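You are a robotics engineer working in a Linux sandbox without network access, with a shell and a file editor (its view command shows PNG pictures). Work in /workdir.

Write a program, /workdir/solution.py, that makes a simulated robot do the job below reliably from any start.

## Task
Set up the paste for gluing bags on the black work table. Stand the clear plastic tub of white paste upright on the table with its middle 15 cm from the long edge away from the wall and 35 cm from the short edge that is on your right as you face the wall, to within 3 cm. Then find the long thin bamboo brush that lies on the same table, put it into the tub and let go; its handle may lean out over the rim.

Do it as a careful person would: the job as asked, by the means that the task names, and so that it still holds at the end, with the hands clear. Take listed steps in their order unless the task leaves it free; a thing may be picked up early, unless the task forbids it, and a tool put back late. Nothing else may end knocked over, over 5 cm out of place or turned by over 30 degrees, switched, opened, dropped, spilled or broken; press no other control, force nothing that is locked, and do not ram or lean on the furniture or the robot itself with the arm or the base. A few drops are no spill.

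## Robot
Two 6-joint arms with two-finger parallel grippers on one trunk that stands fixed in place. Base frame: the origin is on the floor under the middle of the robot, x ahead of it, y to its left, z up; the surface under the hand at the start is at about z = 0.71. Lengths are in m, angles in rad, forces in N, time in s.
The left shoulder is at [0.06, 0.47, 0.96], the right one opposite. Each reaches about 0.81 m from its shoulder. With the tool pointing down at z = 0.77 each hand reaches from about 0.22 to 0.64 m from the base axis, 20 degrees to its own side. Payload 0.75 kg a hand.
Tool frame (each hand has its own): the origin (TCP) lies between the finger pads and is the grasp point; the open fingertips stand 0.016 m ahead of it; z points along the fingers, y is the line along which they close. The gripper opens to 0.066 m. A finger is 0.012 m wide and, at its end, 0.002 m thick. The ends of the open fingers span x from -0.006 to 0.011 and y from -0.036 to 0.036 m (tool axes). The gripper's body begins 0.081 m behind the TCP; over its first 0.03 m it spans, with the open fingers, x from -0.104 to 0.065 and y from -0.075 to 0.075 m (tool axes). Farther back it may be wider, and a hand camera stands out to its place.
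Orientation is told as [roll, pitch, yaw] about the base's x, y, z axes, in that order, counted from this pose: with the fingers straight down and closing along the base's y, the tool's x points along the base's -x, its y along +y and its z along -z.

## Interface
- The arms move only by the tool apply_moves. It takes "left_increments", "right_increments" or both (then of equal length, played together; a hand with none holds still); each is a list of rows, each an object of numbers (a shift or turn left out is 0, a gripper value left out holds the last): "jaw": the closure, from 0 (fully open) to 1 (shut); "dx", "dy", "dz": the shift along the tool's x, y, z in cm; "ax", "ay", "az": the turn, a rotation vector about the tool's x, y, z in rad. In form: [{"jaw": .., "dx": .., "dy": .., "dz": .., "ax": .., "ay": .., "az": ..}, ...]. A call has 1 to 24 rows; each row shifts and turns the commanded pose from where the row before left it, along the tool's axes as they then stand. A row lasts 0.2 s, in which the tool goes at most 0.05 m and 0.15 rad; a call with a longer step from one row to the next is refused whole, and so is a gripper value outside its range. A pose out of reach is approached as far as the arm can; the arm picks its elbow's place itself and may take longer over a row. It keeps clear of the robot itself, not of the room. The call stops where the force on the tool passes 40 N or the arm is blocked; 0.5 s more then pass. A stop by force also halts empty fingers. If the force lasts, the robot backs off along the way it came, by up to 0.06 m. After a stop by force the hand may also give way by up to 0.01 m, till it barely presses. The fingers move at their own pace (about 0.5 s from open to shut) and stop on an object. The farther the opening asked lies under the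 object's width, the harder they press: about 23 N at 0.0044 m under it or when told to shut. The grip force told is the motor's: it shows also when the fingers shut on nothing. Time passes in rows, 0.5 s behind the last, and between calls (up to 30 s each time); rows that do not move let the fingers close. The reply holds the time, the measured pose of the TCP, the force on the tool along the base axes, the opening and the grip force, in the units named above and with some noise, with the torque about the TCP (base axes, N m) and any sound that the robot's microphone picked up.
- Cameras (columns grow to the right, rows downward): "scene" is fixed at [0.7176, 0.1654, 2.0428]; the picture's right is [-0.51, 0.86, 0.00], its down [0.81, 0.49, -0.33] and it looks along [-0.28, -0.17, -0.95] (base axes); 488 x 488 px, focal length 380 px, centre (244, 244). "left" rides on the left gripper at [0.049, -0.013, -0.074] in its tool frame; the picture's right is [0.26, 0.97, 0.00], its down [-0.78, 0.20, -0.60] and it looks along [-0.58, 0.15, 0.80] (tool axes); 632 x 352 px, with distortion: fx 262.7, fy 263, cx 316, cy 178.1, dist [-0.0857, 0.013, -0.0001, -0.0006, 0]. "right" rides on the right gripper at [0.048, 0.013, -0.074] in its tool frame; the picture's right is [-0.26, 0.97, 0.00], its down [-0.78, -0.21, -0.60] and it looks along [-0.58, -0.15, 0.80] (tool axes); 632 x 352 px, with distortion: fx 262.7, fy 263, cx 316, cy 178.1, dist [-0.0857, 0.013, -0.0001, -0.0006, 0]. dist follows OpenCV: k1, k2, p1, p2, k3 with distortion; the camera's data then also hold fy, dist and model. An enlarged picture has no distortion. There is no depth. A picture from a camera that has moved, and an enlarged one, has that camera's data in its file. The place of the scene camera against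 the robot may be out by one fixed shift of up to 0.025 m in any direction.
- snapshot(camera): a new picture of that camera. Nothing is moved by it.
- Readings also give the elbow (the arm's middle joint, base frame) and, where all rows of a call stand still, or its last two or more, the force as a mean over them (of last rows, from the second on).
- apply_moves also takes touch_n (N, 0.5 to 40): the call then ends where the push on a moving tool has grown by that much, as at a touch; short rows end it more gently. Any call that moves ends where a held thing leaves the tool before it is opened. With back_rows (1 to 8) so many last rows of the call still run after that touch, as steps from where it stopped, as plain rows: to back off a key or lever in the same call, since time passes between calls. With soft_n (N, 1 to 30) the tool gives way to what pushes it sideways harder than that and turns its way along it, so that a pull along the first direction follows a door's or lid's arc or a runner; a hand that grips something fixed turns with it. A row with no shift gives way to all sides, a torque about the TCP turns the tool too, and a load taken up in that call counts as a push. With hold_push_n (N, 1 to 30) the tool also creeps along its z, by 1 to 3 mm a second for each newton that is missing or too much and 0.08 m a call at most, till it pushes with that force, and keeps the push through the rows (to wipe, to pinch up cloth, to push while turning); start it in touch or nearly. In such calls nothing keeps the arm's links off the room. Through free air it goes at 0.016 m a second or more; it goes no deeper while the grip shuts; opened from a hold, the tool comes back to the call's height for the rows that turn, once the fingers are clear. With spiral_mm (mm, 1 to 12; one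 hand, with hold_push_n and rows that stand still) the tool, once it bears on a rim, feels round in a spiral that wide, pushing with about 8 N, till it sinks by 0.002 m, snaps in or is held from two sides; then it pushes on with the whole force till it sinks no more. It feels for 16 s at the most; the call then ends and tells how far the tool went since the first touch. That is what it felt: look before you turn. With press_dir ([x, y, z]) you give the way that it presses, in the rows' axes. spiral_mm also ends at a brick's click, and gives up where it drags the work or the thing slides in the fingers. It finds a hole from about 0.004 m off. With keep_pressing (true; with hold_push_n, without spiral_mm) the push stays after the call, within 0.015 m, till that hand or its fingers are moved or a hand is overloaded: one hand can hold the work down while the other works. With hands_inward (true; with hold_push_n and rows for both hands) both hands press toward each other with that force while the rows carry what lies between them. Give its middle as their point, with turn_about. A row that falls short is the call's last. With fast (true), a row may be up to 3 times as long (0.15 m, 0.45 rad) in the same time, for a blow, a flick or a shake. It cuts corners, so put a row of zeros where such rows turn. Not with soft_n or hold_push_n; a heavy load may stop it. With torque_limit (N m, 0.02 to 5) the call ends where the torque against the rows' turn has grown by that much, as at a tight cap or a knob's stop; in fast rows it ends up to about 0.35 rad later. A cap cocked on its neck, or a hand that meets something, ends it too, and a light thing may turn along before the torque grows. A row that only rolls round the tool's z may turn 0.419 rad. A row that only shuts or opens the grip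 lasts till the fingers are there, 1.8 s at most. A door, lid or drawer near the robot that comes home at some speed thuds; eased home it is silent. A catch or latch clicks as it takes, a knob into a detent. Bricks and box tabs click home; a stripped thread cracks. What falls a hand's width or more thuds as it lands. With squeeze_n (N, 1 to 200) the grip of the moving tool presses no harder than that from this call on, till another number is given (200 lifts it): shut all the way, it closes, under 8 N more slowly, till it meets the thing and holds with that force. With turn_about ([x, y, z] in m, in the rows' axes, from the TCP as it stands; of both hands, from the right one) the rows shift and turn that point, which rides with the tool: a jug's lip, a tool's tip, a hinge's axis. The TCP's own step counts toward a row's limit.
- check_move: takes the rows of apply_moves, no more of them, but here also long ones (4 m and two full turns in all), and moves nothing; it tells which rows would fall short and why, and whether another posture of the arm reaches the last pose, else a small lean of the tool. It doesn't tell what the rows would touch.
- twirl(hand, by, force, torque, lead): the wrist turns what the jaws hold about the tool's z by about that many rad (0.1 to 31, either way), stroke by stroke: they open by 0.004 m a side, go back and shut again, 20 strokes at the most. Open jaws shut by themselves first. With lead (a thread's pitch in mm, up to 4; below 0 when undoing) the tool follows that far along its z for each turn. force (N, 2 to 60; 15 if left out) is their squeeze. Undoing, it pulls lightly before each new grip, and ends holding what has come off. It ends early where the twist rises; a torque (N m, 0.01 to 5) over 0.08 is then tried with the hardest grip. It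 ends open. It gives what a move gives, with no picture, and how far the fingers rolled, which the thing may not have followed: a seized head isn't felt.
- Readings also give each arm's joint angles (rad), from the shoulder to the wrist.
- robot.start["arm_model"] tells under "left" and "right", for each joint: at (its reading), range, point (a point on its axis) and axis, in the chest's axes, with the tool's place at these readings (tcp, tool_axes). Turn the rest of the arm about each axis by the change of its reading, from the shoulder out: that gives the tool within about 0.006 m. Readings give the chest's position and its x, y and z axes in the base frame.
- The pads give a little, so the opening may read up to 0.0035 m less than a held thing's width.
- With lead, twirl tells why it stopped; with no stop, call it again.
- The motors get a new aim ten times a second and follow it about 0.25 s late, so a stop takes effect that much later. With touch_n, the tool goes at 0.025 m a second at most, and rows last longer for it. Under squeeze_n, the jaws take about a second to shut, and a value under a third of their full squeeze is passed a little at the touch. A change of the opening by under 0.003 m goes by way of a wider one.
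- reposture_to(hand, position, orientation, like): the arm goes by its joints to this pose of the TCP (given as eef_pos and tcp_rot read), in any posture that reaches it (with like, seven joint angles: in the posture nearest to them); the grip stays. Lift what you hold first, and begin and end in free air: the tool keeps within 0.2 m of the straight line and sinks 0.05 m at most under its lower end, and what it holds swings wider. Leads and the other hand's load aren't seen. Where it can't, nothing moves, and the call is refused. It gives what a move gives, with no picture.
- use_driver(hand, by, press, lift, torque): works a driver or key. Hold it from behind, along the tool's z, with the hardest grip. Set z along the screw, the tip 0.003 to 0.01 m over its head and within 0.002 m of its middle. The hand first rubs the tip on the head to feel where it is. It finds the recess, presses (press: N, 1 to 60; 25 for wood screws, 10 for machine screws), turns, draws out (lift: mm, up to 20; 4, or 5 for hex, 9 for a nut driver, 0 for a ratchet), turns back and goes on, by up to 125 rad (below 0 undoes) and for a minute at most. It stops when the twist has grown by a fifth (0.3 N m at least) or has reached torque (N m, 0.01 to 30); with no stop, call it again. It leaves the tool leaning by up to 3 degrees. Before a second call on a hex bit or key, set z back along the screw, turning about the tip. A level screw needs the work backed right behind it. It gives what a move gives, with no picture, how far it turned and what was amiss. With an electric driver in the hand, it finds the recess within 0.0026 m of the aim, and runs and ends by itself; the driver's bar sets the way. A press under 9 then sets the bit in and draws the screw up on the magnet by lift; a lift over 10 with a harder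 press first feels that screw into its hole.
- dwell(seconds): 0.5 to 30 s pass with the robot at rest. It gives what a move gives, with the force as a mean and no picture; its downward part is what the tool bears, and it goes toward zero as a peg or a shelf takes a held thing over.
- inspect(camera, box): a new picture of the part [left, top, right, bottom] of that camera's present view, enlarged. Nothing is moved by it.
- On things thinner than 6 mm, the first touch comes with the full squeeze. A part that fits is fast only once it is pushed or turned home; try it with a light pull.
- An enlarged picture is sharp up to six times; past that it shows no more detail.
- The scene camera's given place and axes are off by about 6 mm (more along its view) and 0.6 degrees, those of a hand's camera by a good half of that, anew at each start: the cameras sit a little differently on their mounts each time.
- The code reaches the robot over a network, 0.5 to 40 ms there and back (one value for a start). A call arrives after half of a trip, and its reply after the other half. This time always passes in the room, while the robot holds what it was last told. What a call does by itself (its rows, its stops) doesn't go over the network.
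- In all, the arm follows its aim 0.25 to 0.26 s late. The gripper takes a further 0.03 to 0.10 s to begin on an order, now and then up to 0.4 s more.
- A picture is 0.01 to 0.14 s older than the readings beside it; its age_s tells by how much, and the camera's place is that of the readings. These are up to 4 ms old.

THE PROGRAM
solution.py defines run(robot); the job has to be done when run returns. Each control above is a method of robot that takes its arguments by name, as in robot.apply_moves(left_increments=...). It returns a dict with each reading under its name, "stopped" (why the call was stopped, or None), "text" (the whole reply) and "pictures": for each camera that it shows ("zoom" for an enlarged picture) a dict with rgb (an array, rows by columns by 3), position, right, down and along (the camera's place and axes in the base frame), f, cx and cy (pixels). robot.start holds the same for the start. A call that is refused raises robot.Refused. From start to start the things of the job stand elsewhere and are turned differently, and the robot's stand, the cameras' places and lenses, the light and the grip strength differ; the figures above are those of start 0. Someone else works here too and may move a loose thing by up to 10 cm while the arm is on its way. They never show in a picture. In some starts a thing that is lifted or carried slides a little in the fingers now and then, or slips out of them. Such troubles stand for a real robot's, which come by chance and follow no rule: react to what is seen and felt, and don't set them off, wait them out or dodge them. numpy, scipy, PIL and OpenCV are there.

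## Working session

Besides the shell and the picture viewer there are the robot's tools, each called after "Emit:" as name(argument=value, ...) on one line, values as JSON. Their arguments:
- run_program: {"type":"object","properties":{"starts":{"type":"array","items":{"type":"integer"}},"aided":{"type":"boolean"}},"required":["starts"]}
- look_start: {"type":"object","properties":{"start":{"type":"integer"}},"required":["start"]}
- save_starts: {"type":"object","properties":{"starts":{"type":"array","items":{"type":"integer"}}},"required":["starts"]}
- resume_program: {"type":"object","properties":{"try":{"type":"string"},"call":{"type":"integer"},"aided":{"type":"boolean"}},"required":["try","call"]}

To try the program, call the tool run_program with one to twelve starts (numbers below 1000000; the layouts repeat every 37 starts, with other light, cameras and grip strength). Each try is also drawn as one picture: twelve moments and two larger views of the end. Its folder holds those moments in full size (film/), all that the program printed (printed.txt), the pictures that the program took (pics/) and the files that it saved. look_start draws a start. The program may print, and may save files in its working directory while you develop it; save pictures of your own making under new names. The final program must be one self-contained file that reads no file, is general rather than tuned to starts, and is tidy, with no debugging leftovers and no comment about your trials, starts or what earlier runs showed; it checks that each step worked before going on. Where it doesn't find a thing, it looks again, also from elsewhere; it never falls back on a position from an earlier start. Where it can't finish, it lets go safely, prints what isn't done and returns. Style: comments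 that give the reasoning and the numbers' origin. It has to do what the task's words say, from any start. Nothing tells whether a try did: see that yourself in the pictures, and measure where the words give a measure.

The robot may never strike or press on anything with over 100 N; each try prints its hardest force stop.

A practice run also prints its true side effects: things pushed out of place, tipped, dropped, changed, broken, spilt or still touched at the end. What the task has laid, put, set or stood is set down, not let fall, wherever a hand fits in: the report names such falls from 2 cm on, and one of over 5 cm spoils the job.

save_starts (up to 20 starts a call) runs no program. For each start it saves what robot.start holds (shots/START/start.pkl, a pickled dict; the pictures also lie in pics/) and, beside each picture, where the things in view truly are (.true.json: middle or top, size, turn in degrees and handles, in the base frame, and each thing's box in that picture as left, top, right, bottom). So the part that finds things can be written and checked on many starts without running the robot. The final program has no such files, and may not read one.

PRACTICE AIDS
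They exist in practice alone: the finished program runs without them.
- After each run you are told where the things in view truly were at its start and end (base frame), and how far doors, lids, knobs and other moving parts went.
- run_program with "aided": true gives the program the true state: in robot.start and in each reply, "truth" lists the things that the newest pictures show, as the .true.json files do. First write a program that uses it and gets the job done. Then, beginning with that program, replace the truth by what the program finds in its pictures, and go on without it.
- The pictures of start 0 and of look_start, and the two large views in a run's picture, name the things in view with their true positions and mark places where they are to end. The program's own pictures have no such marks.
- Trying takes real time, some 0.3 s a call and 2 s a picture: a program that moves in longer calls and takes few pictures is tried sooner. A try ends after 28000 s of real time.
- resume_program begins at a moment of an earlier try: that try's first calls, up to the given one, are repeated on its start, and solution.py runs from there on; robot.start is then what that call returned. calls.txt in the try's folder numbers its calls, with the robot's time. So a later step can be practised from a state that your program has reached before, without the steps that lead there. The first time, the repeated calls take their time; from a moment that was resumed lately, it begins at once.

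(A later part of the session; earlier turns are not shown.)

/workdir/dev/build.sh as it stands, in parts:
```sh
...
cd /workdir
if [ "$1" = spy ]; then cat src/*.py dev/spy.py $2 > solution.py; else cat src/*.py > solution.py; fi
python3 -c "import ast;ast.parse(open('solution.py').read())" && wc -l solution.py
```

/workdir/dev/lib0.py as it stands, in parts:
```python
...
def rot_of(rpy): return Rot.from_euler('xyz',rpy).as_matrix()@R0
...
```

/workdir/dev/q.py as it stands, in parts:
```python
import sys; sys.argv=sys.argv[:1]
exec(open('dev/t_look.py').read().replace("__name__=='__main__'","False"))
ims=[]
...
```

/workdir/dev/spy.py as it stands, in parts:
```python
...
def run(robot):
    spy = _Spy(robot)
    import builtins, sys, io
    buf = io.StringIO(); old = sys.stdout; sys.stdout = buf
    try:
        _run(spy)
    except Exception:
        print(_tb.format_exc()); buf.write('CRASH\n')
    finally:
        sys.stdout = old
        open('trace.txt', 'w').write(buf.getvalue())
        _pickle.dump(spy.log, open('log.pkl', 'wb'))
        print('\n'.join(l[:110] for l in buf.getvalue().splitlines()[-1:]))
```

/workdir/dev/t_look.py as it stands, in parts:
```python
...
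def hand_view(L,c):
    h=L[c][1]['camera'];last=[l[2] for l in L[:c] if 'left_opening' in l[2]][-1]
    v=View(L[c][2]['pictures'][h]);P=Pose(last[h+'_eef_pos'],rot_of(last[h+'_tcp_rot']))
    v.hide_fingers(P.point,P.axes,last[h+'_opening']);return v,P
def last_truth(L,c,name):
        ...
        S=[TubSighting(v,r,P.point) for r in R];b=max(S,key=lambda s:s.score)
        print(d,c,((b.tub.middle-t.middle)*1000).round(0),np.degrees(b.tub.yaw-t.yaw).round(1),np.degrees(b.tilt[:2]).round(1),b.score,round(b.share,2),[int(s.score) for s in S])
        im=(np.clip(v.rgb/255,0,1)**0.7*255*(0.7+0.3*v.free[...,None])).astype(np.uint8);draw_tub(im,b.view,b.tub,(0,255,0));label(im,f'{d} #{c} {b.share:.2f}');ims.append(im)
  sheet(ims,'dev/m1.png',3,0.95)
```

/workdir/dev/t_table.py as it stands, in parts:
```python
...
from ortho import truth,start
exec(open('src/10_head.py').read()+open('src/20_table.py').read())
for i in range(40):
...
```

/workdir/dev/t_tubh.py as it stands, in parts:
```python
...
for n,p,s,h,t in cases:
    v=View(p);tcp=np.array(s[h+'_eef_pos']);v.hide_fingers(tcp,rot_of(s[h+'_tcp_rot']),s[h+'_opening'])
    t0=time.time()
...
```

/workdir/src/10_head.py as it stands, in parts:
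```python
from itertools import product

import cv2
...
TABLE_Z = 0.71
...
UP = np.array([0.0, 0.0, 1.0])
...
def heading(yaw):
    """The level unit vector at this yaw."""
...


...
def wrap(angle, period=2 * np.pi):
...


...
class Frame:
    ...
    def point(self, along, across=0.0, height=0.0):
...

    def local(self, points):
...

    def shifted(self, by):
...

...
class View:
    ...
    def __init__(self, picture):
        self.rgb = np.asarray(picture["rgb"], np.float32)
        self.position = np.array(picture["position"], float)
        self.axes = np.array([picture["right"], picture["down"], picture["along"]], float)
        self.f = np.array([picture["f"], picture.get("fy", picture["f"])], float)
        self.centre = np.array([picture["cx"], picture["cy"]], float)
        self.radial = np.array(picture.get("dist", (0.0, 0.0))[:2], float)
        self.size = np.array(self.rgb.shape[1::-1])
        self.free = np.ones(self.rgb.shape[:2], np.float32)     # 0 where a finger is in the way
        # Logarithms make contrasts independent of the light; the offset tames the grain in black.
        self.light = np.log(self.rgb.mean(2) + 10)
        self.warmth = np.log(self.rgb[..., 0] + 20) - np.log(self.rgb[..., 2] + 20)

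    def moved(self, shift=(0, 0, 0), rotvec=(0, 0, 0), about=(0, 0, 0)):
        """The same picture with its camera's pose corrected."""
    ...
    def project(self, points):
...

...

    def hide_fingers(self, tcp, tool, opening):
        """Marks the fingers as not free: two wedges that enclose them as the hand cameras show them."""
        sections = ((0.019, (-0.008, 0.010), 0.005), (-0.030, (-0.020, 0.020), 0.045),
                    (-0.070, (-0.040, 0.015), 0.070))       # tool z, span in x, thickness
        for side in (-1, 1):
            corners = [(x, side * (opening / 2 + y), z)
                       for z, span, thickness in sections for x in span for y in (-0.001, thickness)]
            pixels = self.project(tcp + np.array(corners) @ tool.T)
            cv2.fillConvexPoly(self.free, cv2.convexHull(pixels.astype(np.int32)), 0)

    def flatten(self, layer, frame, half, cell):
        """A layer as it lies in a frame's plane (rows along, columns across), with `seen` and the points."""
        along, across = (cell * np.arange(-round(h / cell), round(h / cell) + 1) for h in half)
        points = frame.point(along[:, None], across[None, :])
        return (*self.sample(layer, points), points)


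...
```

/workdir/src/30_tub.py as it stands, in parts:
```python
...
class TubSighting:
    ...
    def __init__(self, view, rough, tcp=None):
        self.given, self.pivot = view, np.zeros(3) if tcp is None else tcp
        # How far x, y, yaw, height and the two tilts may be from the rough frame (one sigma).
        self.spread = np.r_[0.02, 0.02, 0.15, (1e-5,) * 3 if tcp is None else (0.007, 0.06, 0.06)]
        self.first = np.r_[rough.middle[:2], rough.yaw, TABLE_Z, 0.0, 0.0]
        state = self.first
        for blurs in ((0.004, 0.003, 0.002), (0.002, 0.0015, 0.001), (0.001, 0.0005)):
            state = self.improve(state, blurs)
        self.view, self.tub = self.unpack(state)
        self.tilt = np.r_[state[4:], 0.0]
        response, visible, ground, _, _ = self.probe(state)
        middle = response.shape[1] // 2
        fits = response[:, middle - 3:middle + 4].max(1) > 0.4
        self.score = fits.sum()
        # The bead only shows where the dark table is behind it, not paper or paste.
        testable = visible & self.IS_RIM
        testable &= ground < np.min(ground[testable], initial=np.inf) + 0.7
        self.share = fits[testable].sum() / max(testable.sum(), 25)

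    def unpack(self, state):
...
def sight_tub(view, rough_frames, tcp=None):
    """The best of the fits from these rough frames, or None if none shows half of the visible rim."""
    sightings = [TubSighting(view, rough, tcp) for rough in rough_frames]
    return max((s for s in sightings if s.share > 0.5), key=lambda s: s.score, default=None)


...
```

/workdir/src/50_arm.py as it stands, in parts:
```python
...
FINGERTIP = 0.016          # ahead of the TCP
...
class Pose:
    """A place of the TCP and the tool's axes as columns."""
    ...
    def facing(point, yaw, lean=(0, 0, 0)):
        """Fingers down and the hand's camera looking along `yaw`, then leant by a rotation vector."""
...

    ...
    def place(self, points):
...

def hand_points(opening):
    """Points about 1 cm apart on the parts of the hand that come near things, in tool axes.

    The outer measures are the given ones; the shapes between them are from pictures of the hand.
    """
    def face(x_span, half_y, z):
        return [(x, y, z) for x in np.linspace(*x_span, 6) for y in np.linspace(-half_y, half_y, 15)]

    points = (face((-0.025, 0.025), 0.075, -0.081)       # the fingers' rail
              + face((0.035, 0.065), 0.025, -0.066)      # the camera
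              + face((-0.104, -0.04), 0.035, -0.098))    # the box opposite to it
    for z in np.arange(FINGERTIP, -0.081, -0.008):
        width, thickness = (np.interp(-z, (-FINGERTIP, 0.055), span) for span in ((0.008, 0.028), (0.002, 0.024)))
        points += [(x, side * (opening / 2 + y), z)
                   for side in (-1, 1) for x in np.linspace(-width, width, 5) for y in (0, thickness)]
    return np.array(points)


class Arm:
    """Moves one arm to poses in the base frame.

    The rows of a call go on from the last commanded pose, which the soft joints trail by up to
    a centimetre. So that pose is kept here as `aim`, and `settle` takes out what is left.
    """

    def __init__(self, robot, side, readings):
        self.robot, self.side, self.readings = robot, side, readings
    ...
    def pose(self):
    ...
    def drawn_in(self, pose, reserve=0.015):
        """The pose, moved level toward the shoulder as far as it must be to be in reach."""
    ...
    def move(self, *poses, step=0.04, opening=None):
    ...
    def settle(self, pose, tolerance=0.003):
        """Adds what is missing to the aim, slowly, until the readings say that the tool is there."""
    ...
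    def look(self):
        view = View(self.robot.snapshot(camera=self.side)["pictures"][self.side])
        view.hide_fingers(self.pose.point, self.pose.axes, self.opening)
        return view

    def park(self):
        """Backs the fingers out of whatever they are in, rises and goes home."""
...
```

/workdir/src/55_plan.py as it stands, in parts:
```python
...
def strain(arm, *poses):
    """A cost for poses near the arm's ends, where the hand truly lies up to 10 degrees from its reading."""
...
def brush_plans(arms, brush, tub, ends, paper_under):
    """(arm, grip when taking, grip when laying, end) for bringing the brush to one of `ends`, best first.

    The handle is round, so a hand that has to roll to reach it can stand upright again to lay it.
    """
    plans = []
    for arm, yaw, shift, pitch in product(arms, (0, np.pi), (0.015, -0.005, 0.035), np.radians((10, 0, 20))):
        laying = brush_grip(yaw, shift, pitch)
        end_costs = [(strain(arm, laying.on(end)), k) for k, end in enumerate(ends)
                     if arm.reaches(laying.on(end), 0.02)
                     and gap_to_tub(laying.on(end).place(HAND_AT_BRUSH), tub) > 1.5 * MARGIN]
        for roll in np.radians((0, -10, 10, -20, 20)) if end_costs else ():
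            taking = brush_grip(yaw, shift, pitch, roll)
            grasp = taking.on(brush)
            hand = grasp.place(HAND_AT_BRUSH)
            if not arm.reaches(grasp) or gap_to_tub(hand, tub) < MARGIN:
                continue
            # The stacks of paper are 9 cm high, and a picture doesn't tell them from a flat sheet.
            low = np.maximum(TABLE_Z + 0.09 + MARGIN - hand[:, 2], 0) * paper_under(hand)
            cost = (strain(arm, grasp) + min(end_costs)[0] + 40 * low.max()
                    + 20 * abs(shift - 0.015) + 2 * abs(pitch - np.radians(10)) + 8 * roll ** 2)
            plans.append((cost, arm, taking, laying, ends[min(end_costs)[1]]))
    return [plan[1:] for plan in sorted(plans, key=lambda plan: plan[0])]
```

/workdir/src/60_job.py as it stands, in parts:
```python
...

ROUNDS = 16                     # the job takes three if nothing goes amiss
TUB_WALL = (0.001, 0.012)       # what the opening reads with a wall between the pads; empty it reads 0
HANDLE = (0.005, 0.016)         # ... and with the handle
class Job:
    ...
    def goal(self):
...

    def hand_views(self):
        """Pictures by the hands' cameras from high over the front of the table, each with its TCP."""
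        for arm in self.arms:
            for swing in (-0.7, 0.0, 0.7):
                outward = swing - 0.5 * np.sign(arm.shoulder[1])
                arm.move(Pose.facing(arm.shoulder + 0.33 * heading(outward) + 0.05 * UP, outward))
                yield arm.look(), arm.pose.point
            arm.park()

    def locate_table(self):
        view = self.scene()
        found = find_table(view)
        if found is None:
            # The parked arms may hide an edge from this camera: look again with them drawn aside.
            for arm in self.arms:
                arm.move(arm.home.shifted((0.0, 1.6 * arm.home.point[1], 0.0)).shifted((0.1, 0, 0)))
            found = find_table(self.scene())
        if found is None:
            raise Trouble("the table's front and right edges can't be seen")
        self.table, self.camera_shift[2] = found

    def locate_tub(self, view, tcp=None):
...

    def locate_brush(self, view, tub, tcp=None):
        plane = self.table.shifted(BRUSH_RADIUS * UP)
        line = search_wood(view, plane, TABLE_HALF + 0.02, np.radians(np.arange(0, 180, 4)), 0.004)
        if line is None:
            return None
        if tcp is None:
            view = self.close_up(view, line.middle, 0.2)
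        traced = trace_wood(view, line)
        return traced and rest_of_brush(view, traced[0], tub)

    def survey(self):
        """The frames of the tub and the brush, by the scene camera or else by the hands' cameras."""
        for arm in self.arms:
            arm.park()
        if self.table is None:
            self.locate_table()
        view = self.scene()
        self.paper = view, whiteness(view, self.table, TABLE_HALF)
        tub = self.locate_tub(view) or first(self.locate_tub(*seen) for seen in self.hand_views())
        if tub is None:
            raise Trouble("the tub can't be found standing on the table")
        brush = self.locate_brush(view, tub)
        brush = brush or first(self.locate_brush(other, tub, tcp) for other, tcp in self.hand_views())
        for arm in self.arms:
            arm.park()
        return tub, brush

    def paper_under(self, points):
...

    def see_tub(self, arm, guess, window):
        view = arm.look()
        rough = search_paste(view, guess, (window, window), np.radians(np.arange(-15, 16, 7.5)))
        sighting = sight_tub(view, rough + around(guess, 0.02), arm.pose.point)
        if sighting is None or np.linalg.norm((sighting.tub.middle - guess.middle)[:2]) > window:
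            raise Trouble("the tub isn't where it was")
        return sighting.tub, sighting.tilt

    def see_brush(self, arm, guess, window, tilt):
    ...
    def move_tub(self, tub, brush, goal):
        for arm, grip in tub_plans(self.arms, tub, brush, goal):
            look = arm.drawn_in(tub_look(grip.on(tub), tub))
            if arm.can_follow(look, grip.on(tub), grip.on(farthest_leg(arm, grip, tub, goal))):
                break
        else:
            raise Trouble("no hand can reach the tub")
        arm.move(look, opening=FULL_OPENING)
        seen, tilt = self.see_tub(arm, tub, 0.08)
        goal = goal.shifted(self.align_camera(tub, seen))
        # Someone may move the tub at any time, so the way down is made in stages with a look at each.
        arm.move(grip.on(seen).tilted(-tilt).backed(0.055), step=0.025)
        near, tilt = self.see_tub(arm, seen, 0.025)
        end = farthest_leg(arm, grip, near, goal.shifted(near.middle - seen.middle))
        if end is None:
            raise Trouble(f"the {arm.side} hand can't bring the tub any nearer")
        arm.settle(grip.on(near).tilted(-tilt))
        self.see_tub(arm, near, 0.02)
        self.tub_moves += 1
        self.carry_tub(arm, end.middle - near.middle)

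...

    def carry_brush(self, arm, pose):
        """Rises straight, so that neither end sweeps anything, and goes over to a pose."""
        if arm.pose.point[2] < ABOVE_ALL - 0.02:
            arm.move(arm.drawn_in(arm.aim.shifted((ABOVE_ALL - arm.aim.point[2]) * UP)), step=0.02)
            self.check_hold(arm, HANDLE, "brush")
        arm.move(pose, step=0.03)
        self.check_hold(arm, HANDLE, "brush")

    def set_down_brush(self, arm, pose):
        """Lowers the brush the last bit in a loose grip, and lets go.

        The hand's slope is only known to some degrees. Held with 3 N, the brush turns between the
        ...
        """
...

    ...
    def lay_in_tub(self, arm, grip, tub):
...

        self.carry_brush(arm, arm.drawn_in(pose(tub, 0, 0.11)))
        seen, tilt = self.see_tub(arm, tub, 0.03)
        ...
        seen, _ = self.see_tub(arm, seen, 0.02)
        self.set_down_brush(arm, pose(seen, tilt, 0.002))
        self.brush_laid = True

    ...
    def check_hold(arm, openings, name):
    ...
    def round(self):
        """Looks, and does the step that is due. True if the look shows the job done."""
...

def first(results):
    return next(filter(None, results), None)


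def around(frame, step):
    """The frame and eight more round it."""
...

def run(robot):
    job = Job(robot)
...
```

View /workdir/dev/m1.png

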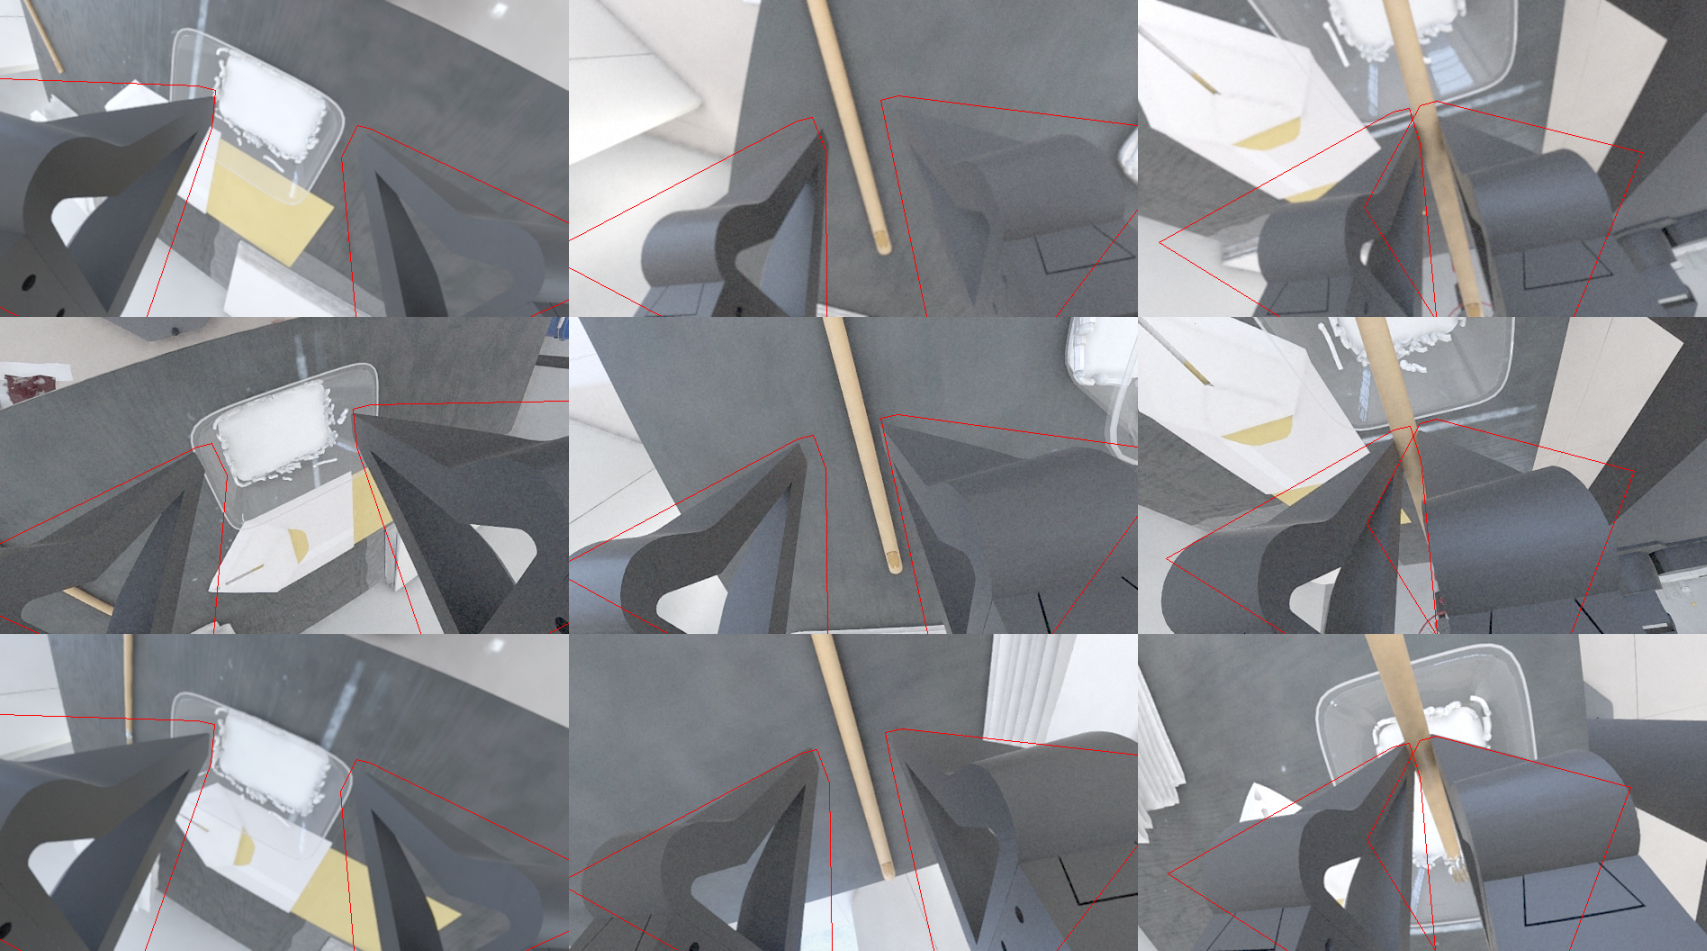

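View /workdir/dev/m2.png

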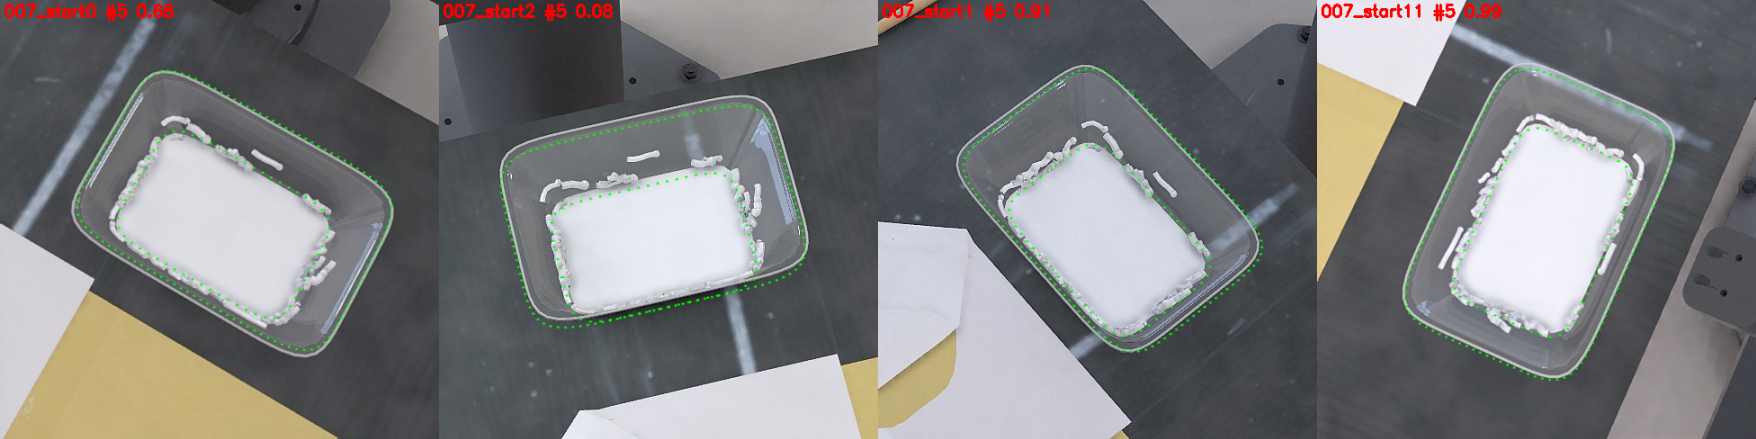

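```bash
cd /workdir && python3 - <<'EOF'
p='src/10_head.py'; s=open(p).read()
s=s.replace('''        self.axes = np.array([picture["right"], picture["down"], picture["along"]], float)
''','''        # The given axes are rounded; make them exactly square to each other.
        self.axes = Rotation.from_matrix([picture["right"], picture["down"], picture["along"]]).as_matrix()
''')
a=s.index('    def hide_fingers'); b=s.index('    def flatten')
s=s[:a]+'''    def hide(self, corners):
        """Marks what a convex body covers as not free."""
        cv2.fillConvexPoly(self.free, cv2.convexHull(self.project(corners).astype(np.int32)), 0)

'''+s[b:]
open(p,'w').write(s)

p='src/50_arm.py'; s=open(p).read()
a=s.index('def hand_points'); b=s.index('class Arm')
s=s[:a]+'''def finger_points(opening, side, margin=0.0):
    """Points on one finger in tool axes: a wedge that is widest 55 mm behind the TCP."""
    points = []
    for z in np.linspace(FINGERTIP + margin, -0.055, 10):
        width, thickness = (np.interp(-z, (-FINGERTIP, 0.055), span) for span in ((0.007, 0.028), (0.002, 0.024)))
        points += [(x, side * (opening / 2 + y), z)
                   for x in np.linspace(-1, 1, 5) * (width + margin) for y in (-margin, thickness + margin)]
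    return np.array(points)


def hand_points(opening):
    """Points about 1 cm apart on the parts of the hand that come near things, in tool axes.

    The outer measures are the given ones; the shapes between them are from pictures of the hand.
    """
    def face(x_span, half_y, z):
        return [(x, y, z) for x in np.linspace(*x_span, 6) for y in np.linspace(-half_y, half_y, 15)]

    return np.r_[finger_points(opening, -1), finger_points(opening, 1),
                 face((-0.025, 0.025), 0.075, -0.081),       # the fingers' rail
                 face((0.035, 0.065), 0.025, -0.066),        # the camera
                 face((-0.104, -0.04), 0.035, -0.098)]       # the box opposite to it


'''+s[b:]
s=s.replace('''        view.hide_fingers(self.pose.point, self.pose.axes, self.opening)
''','''        for side in (-1, 1):
            view.hide(self.pose.place(finger_points(self.opening, side, margin=0.003)))
''')
open(p,'w').write(s)

p='src/30_tub.py'; s=open(p).read()
s=s.replace('''        self.share = fits[testable].sum() / max(testable.sum(), 25)
''','''        self.share = min(fits[part].sum() / max(part.sum(), 10) for part in (testable, visible & ~self.IS_RIM))
''')
open(p,'w').write(s)
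p='dev/t_look.py'; s=open(p).read()
s=s.replace("    v.hide_fingers(P.point,P.axes,last[h+'_opening']);return v,P","    for sd in (-1,1): v.hide(P.place(finger_points(last[h+'_opening'],sd,0.003)))\n    return v,P")
open(p,'w').write(s)
p='dev/t_tubh.py'; s=open(p).read()
s=s.replace("v.hide_fingers(tcp,rot_of(s[h+'_tcp_rot']),s[h+'_opening'])","[v.hide(Pose(tcp,rot_of(s[h+'_tcp_rot'])).place(finger_points(s[h+'_opening'],sd,0.003))) for sd in (-1,1)]").replace("s.count","s.score").replace("b.count","b.score")
open(p,'w').write(s)
EOF
python3 dev/q.py; python3 dev/t_tubh.py | awk '{printf "%s; ", $0} END {print ""}' | sed 's/  */ /g' | cut -c1-3000; python3 dev/t_look.py 007_start0:43,45,48 007_start2:54,56,59 007_start1:9,11,15 007_start11:14,61,64
```

```text
007_start0 5 (488, 488, 3) [ 0.5 -0.4  0. ] 171 0.85 [165, 167, 165, 168, 168, 168, 164, 171, 168]
007_start0 27 (488, 488, 3) [ 2.1 -0.6  0. ] 167 0.78 [167, 167, 167, 167, 167, 167, 167, 167, 167]
007_start0 59 (488, 488, 3) [ 1.9 -0.3 -0. ] 168 0.8 [167, 168, 167, 168, 167, 168, 167, 168, 168]
007_start2 5 (488, 488, 3) [-1.9 -1.8 -0. ] 147 0.85 [147, 147, 144, 147, 145, 147, 147, 147, 147]
007_start2 38 (488, 488, 3) [-1.2 -1.1  0. ] 143 0.77 [143, 143, 143, 143, 143, 143, 143, 143, 143]
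007_start2 70 (488, 488, 3) [-1.2 -1.1  0. ] 143 0.77 [143, 143, 143, 143, 143, 143, 143, 143, 143]
007_start1 5 (488, 488, 3) [ 1.6 -0.1  0. ] 173 0.88 [173, 172, 172, 172, 172, 173, 172, 172, 172]
007_start1 19 (488, 488, 3) [ 1.5 -0.1  0. ] 173 0.88 [173, 173, 172, 172, 172, 172, 172, 172, 172]
007_start1 32 (488, 488, 3) [ 1.5 -0.1  0. ] 173 0.88 [173, 172, 172, 172, 172, 173, 172, 172, 172]
007_start11 5 (488, 488, 3) [-0.  -0.3 -0. ] 164 0.77 [162, 162, 162, 163, 163, 162, 164, 164, 163]
007_start11 28 (488, 488, 3) [ 0.4 -0.4 -0. ] 168 0.8 [168, 168, 167, 167, 168, 168, 168, 168, 168]
007_start11 42 (488, 488, 3) [ 0.3 -0.2  0. ] 169 0.82 [168, 168, 168, 168, 168, 168, 169, 168, 168]
s0 1 0 [15. 11. 7.] -3.6 [-1. -0.7] 88 [0.59] 0.1; s1 1 0 [-17. -6. 1.] -3.0 [0.7 1.2] 57 [0.81] 0.1; s2 1 0 [ 5. -10. 5.] 2.1 [-1.1 -0.4] 93 [0.57] 0.1; s3 1 0 [-13. -13. 0.] 0.6 [-1.4 4. ] 99 [0.69] 0.1; s4 1 0 [-6. 1. 10.] 0.7 [-1.7 1.3] 110 [0.74] 0.1; s5 1 0 [ 7. -15. -5.] -1.4 [-0.6 0.8] 119 [0.6] 0.1; s6 1 0 [-11. 13. 7.] -1.7 [1.4 4. ] 98 [0.69] 0.1; s7 1 0 [7. 4. 3.] 0.6 [ 0.9 -1.9] 115 [0.63] 0.1; s8 1 0 [-2. -0. 1.] -2.7 [-0. 2.4] 95 [0.59] 0.1; s9 1 0 [4. 7. 0.] 1.9 [ 0.5 -1.4] 152 [0.72] 0.1; s10 1 0 [-4. 14. 4.] 2.9 [-0.2 -0.2] 116 [0.72] 0.1; s11 1 0 [15. 4. 5.] 0.4 [-1. -0.6] 143 [0.6] 0.1; s12 1 0 [ 3. 9. -4.] 3.1 [-0.8 -2.1] 152 [0.65] 0.1; s13 1 0 [ 9. 60. 1.] -26.5 [ 1.1 -0.3] 22 [0.05] 0.1; s14 1 0 [7. 8. 3.] -2.5 [0.6 4.6] 113 [0.68] 0.1; s15 1 0 [ 1. -13. -0.] 0.4 [1. 0.1] 72 [0.74] 0.1; s16 1 0 [ 3. -6. 6.] -0.2 [ 1.4 -1.7] 150 [0.72] 0.1; s17 1 0 [ 6. 16. 2.] 6.3 [ 0.4 -4.7] 112 [0.73] 0.1; s18 1 0 [-9. 27. -6.] -4.6 [2.7 3.1] 95 [0.72] 0.1; s19 1 0 [13. 7. 1.] -2.3 [-0.8 -3.1] 148 [0.73] 0.1; s20 1 0 [-9. -1. 2.] -0.3 [ 1.5 -1.8] 96 [0.66] 0.1; s21 1 0 [-8. 2.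 5.] 0.8 [0.5 1.7] 141 [0.73] 0.1; s22 1 0 [ 4. -14. 1.] -1.6 [-3. -0.5] 108 [0.77] 0.1; s23 1 0 [14. -7. 2.] -2.6 [1.4 1.3] 143 [0.6] 0.1; s24 1 0 [ 3. -6. 0.] 2.3 [ 1.4 -0.5] 146 [0.57] 0.1; s25 1 0 [ -0. -20. -1.] 1.3 [-1.3 2.8] 100 [0.7] 0.1; s26 1 0 [-3. -9. 5.] 2.2 [ 0.7 -1.2] 138 [0.59] 0.1; s27 1 0 [ -8. -10. -1.] 0.5 [-1.1 3. ] 99 [0.74] 0.1; s28 1 0 [-10. -8. -1.] 3.0 [-0.4 1.4] 96 [0.59] 0.1; s29 1 0 [15. 8. 1.] -2.4 [ 0. -0.] 121 [0.63] 0.1; s30 1 0 [4. 3. 8.] 2.0 [ 0.4 -2.6] 120 [0.7] 0.1; s31 1 0 [ -2. -13. -1.] 3.4 [-1.5 -2.8] 96 [0.7] 0.1; s32 1 0 [14. -1. 4.] -1.5 [-1.8 2.2] 86 [0.82] 0.1; s33 1 0 [7. 3. 4.] 3.3 [-2.4 -2. ] 110 [0.69] 0.1; s34 none; s35 1 0 [ 6. -8. 5.] 3.3 [-1.1 0.6] 121 [0.65] 0.1; s36 1 0 [ 8. -8. -3.] -0.2 [-2.2 1.8] 110 [0.67] 0.1; s37 1 0 [18. 4. 3.] -3.7 [-1.1 -1. ] 120 [0.77] 0.1; s38 1 0 [-12. -18. -3.] -1.6 [-2.2 0.2] 102 [0.78] 0.1; s39 1 0 [ 3. -12. 4.] 1.8 [-1.3 -0.1] 94 [0.61] 0.1; 005_start0#8 1 0 [-9. -7. -1.] -4.2 [-2.7 -0.9] 109 [0.73] 0.1; 005_start0#10 1 0 [-12. -1. -2.] -5.0 [-1.1 -0.2] 63 [0.72] 0.1; 005_start0#42 none; 005_start2#8 1 0 [9. 1. 4.] 2.1 [ 0.8 -2. ] 87 [0.82] 0.1; 005_start2#10 1 0 [11. -1. 5.] 1.2 [-0. -0.] 60 [0.94] 0.1; 005_start2#44 none; 
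007_start0 43 [-7.  3. -3.] 0.5 [-2.2  4.8] 34 0.63 [32, 31, 33, 34, 20, 21, 32, 32, 33]
007_start0 45 [-4.  8. -2.] 2.4 [-0.5  4.6] 27 0.53 [25, 23, 26, 21, 21, 27, 25, 19, 22]
007_start0 48 [-0. 16. -2.] 1.8 [0.6 2.2] 31 0.71 [24, 20, 31, 31, 24, 31, 24, 21, 31]
007_start2 54 [ 4. -4. -4.] -0.8 [ 0.7 -1.6] 36 0.47 [33, 35, 33, 27, 26, 27, 35, 35, 36]
007_start2 56 [-0. -3. -5.] -1.2 [ 0.8 -1. ] 32 0.59 [32, 29, 30, 28, 25, 29, 31, 30, 32]
007_start2 59 [1. 5. 1.] -0.7 [1.7 1.7] 31 0.72 [29, 27, 31, 29, 28, 31, 26, 28, 28]
007_start1 9 [ 4. -1.  4.] -0.5 [ 0.2 -0.8] 79 0.83 [77, 78, 78, 77, 79, 76, 78, 77, 79, 77]
007_start1 11 [7. 3. 3.] -1.2 [0.7 0.9] 55 0.9 [55, 54, 54, 54, 50, 55, 54, 55, 54]
007_start1 15 [8. 4. 7.] -0.9 [-0.4  1.9] 40 0.88 [40, 33, 40, 32, 32, 40, 38, 38, 39]
007_start11 14 [ 7. -3. -3.] -1.6 [0.1 0.2] 47 0.88 [46, 42, 44, 43, 40, 40, 23, 47, 47, 47]
007_start11 61 [-4. -3. -3.] -1.2 [4.6 3.7] 55 0.63 [53, 54, 16, 55, 54, 20, 55, 54, 14]
007_start11 64 [-1. -6. -2.] -0.4 [2.8 2. ] 43 0.74 [43, 43, 16, 43, 43, 14, 41, 41, 16]
```

```bash
cd /workdir && python3 - <<'EOF'
p='src/30_tub.py'; s=open(p).read()
s=s.replace('''        self.share = min(fits[part].sum() / max(part.sum(), 10) for part in (testable, visible & ~self.IS_RIM))
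''','''        rim, edge = (fits[part].sum() / max(part.sum(), 10) for part in (testable, visible & ~self.IS_RIM))
        self.agrees = rim > 0.5 and edge > 0.3      # smears hide up to half of the paste's edge
''')
s=s.replace('''or None if none shows half of the visible rim."""''','''or None if none agrees with the picture."""''')
s=s.replace("if s.share > 0.5)","if s.agrees)")
open(p,'w').write(s)

p='src/55_plan.py'; s=open(p).read()
s=s.replace('''            cost = (strain(arm, grasp) + min(end_costs)[0] + 40 * low.max()
                    + 20 * abs(shift - 0.015) + 2 * abs(pitch - np.radians(10)) + 8 * roll ** 2)
''','''            # The first of each choice is the best: the most room in the tub, and the most of it in view.
            oddness = 0.2 * yaw + 20 * abs(shift - 0.015) + 2 * abs(pitch - np.radians(10)) + 8 * roll ** 2
            cost = strain(arm, grasp) + min(end_costs)[0] + 40 * low.max() + oddness
''')
open(p,'w').write(s)

p='src/60_job.py'; s=open(p).read()
a=s.index('    def hand_views'); b=s.index('    def locate_table')
s=s[:a]+'''    def search_by_hand(self, locate):
        """Tries `locate(view, tcp)` on pictures that the hands take from high over the table's front."""
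        for arm in self.arms:
            found = None
            for swing in (-0.7, 0.0, 0.7):
                outward = swing - 0.5 * np.sign(arm.shoulder[1])
                arm.move(Pose.facing(arm.shoulder + 0.33 * heading(outward) + 0.05 * UP, outward))
                found = locate(arm.look(), arm.pose.point)
                if found:
                    break
            arm.park()
            if found:
                return found
        return None

'''+s[b:]
s=s.replace("first(self.locate_tub(*seen) for seen in self.hand_views())","self.search_by_hand(self.locate_tub)")
s=s.replace('''        brush = self.locate_brush(view, tub)
        brush = brush or first(self.locate_brush(other, tub, tcp) for other, tcp in self.hand_views())
        for arm in self.arms:
            arm.park()
        return tub, brush
''','''        return tub, self.locate_brush(tub, view) or self.search_by_hand(partial(self.locate_brush, tub))
''')
s=s.replace("def locate_brush(self, view, tub, tcp=None)","def locate_brush(self, tub, view, tcp=None)")
s=s.replace('''def first(results):
    return next(filter(None, results), None)


''','')
s=s.replace('''    def see_tub(self, arm, guess, window):
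        view = arm.look()
''','''    def see_tub(self, arm, guess, window, tilt):
        """The tub within `window` of a guess, and the hand's error of tilt, from the last one known."""
        view = arm.look().moved(rotvec=tilt, about=arm.pose.point)
''')
s=s.replace("        return sighting.tub, sighting.tilt\n","        return sighting.tub, tilt + sighting.tilt\n")
s=s.replace("self.see_tub(arm, tub, 0.08)","self.see_tub(arm, tub, 0.08, np.zeros(3))")
s=s.replace("self.see_tub(arm, seen, 0.025)","self.see_tub(arm, seen, 0.025, tilt)")
s=s.replace("self.see_tub(arm, near, 0.02)","self.see_tub(arm, near, 0.02, tilt)")
a=s.index('    def carry_brush'); b=s.index('    def set_down_brush')
s=s[:a]+'''    def carry_brush(self, arm, pose):
        """Rises straight till even a sloping brush's tip clears the rim, and goes over to a pose."""
        rise = min(0.13, TABLE_Z + 0.21 - arm.pose.point[2])
        arm.move(arm.drawn_in(arm.aim.shifted(rise * UP)), step=0.02)
        self.check_hold(arm, HANDLE, "brush")
        arm.move(pose, step=0.03)
        self.check_hold(arm, HANDLE, "brush")

'''+s[b:]
a=s.index('        self.carry_brush(arm, arm.drawn_in(pose(tub, 0, 0.11)))'); b=s.index('        self.set_down_brush(arm, pose(seen, tilt, 0.002))')
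s=s[:a]+'''        # The first look is from 7 cm farther back, where the fingers hide little of the tub.
        over = pose(tub, 0, 0.115)
        self.carry_brush(arm, arm.drawn_in(over.shifted(0.07 * over.axes[:, 0] * (1, 1, 0))))
        seen, tilt = self.see_tub(arm, tub, 0.03, np.zeros(3))
        for height in (0.095, 0.035):
            arm.settle(pose(seen, tilt, height), tolerance=0.006)
            self.check_hold(arm, HANDLE, "brush")
            seen, tilt = self.see_tub(arm, seen, 0.02, tilt)
'''+s[b:]
s=s.replace("ROUNDS = 16 ","ROUNDS = 12 ")
open(p,'w').write(s)
p='src/10_head.py'; s=open(p).read()
s=s.replace("from itertools import product\n","from functools import partial\nfrom itertools import product\n")
open(p,'w').write(s)

p='dev/spy.py'; s=open(p).read()
s=s.replace("def run(robot):","""def _wrap(name):
    f = getattr(Job, name)
    def g(self, arm, guess, window, tilt):
        r = f(self, arm, guess, window, tilt)
        print('   ', name, (guess.local(r[0].middle) * 1000).round(0), 'yaw', round(np.degrees(wrap(r[0].yaw - guess.yaw)), 1), 'tilt', np.degrees(r[1][:2]).round(1), 'at', r[0].middle)
        return r
    setattr(Job, name, g)
_wrap('see_tub'); _wrap('see_brush')
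_sv = Job.survey
def _survey(self):
    t, b = _sv(self)
    print('    survey tub', t.middle, round(np.degrees(t.yaw)), 'off', (self.goal.local(t.middle)[:2] * 1000).round(0), 'brush', b and (b.middle, round(np.degrees(b.yaw)), round(np.degrees(b.slope))))
    return t, b
Job.survey = _survey
ROUNDS = 7
def run(robot):""")
s=s.replace("print('\\n'.join(l[:110] for l in buf.getvalue().splitlines()[-1:]))","print('\\n'.join(l[:110] for l in buf.getvalue().splitlines() if l[0] not in '# '))")
open(p,'w').write(s)
EOF
sed -i 's/round(b.share,2)/b.agrees/; s/{b.share:.2f}/{b.agrees}/' dev/t_look.py; python3 dev/t_plan.py | cut -d'|' -f2 | cat -n | cut -c5-90; dev/build.sh spy
```

```text
 1	 r yaw   0 sh 0.01 p 10 r  0 slack 0.145 0.089 0.140 tw -2.6 0.8 end  90 n75 0.1
 2	 r yaw  -0 sh 0.04 p 10 r 20 slack 0.146 0.205 0.043 tw -0.6 -2.4 end -90 n4 0.0
 3	 r yaw 180 sh 0.01 p 10 r  0 slack 0.128 0.271 0.100 tw -0.3 0.7 end -90 n30 0.0
 4	 r yaw  -0 sh 0.01 p 10 r-10 slack 0.072 0.048 0.105 tw 1.5 0.7 end  90 n50 0.0
 5	 r yaw 180 sh 0.01 p 10 r  0 slack 0.134 0.145 0.100 tw 1.5 0.7 end -90 n84 0.1
 6	 r yaw   0 sh 0.01 p 10 r  0 slack 0.139 0.247 0.067 tw 0.0 0.7 end  90 n44 0.1
 7	 r yaw   0 sh 0.01 p 10 r  0 slack 0.027 0.041 0.105 tw 1.5 0.7 end  90 n44 0.0
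 8	 r yaw 180 sh 0.01 p  0 r  0 slack 0.153 0.169 0.156 tw -1.5 0.9 end -90 n84 0.1
 9	 r yaw 180 sh 0.01 p 10 r  0 slack 0.140 0.261 0.100 tw -0.6 0.7 end -90 n44 0.1
10	 r yaw 180 sh 0.01 p 10 r-10 slack 0.080 0.217 0.099 tw -0.1 0.9 end -90 n18 0.0
11	 r yaw  -0 sh 0.01 p 10 r-10 slack 0.206 0.217 0.061 tw 1.6 -0.1 end  45 n39 0.0
12	 r yaw  -0 sh 0.04 p 10 r-10 slack 0.053 0.053 0.090 tw 1.3 0.7 end  90 n52 0.1
13	 r yaw 180 sh 0.01 p 10 r  0 slack 0.091 0.228 0.100 tw -0.3 0.7 end -90 n42 0.0
14	 r yaw   0 sh 0.01 p 10 r  0 slack 0.116 0.204 0.105 tw -0.6 0.7 end  90 n75 0.1
15	 r yaw   0 sh 0.01 p  0 r  0 slack 0.133 0.269 0.077 tw 0.3 0.7 end  90 n44 0.0
16	 r yaw 180 sh 0.01 p 10 r  0 slack 0.063 0.203 0.067 tw -0.2 0.8 end -90 n39 0.0
17	 r yaw 180 sh 0.01 p 10 r  0 slack 0.154 0.297 0.067 tw -0.2 0.8 end -90 n45 0.0
18	 r yaw  -0 sh 0.01 p 10 r-10 slack 0.068 0.035 0.106 tw 1.6 0.7 end  90 n54 0.0
19	 r yaw   0 sh 0.01 p 10 r  0 slack 0.053 0.048 0.105 tw -1.7 0.7 end  90 n62 0.1
20	 r yaw 180 sh 0.01 p 10 r  0 slack 0.107 0.253 0.066 tw -0.1 0.8 end -90 n45 0.0
21	 r yaw   0 sh 0.01 p  0 r  0 slack 0.207 0.268 0.114 tw -0.7 0.8 end  90 n72 0.1
22	 r yaw   0 sh 0.01 p 10 r  0 slack 0.135 0.238 0.104 tw 0.3 0.9 end  90 n47 0.0
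23	 r yaw 180 sh 0.01 p 10 r  0 slack 0.126 0.265 0.101 tw 0.3 0.7 end -90 n55 0.1
24	 r yaw 180 sh 0.01 p 10 r  0 slack 0.113 0.192 0.136 tw -0.9 0.8 end -90 n88 0.1
25	 r yaw 180 sh 0.01 p 10 r 10 slack 0.064 0.087 0.101 tw 1.1 0.7 end -90 n56 0.1
26	 r yaw  -0 sh -0.01 p 10 r-10 slack 0.112 0.125 0.120 tw 1.1 0.8 end  90 n66 0.1
27	 r yaw  -0 sh 0.04 p 10 r-10 slack 0.049 0.051 0.090 tw 1.2 0.7 end  90 n50 0.0
28	 r yaw 180 sh 0.01 p  0 r  0 slack 0.058 0.156 0.087 tw -0.4 0.7 end -90 n19 0.0
29	 r yaw 180 sh 0.01 p  0 r  0 slack 0.191 0.293 0.122 tw -0.6 0.8 end -90 n85 0.1
30	 r yaw 180 sh 0.01 p 10 r  0 slack 0.157 0.295 0.101 tw -0.3 0.7 end -90 n29 0.0
31	 r yaw  -0 sh 0.01 p 10 r-10 slack 0.071 0.063 0.104 tw 1.3 0.9 end  90 n52 0.0
32	 r yaw   0 sh 0.01 p  0 r  0 slack 0.128 0.267 0.077 tw -0.1 0.7 end  90 n41 0.0
33	 r yaw  -0 sh 0.01 p 10 r-10 slack 0.164 0.219 0.104 tw 0.8 0.9 end  90 n74 0.1
34	 r yaw 180 sh 0.01 p 10 r  0 slack 0.076 0.025 0.063 tw -2.0 0.7 end -90 n78 0.1
35	 r yaw   0 sh 0.01 p 10 r  0 slack 0.182 0.289 0.105 tw -0.5 0.7 end  90 n29 0.0
36	 r yaw   0 sh -0.01 p 10 r  0 slack 0.173 0.269 0.154 tw -0.0 0.8 end  90 n37 0.0
37	 r yaw 180 sh 0.01 p 10 r  0 slack 0.139 0.281 0.136 tw -0.3 0.8 end -90 n31 0.0
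1292 solution.py
```

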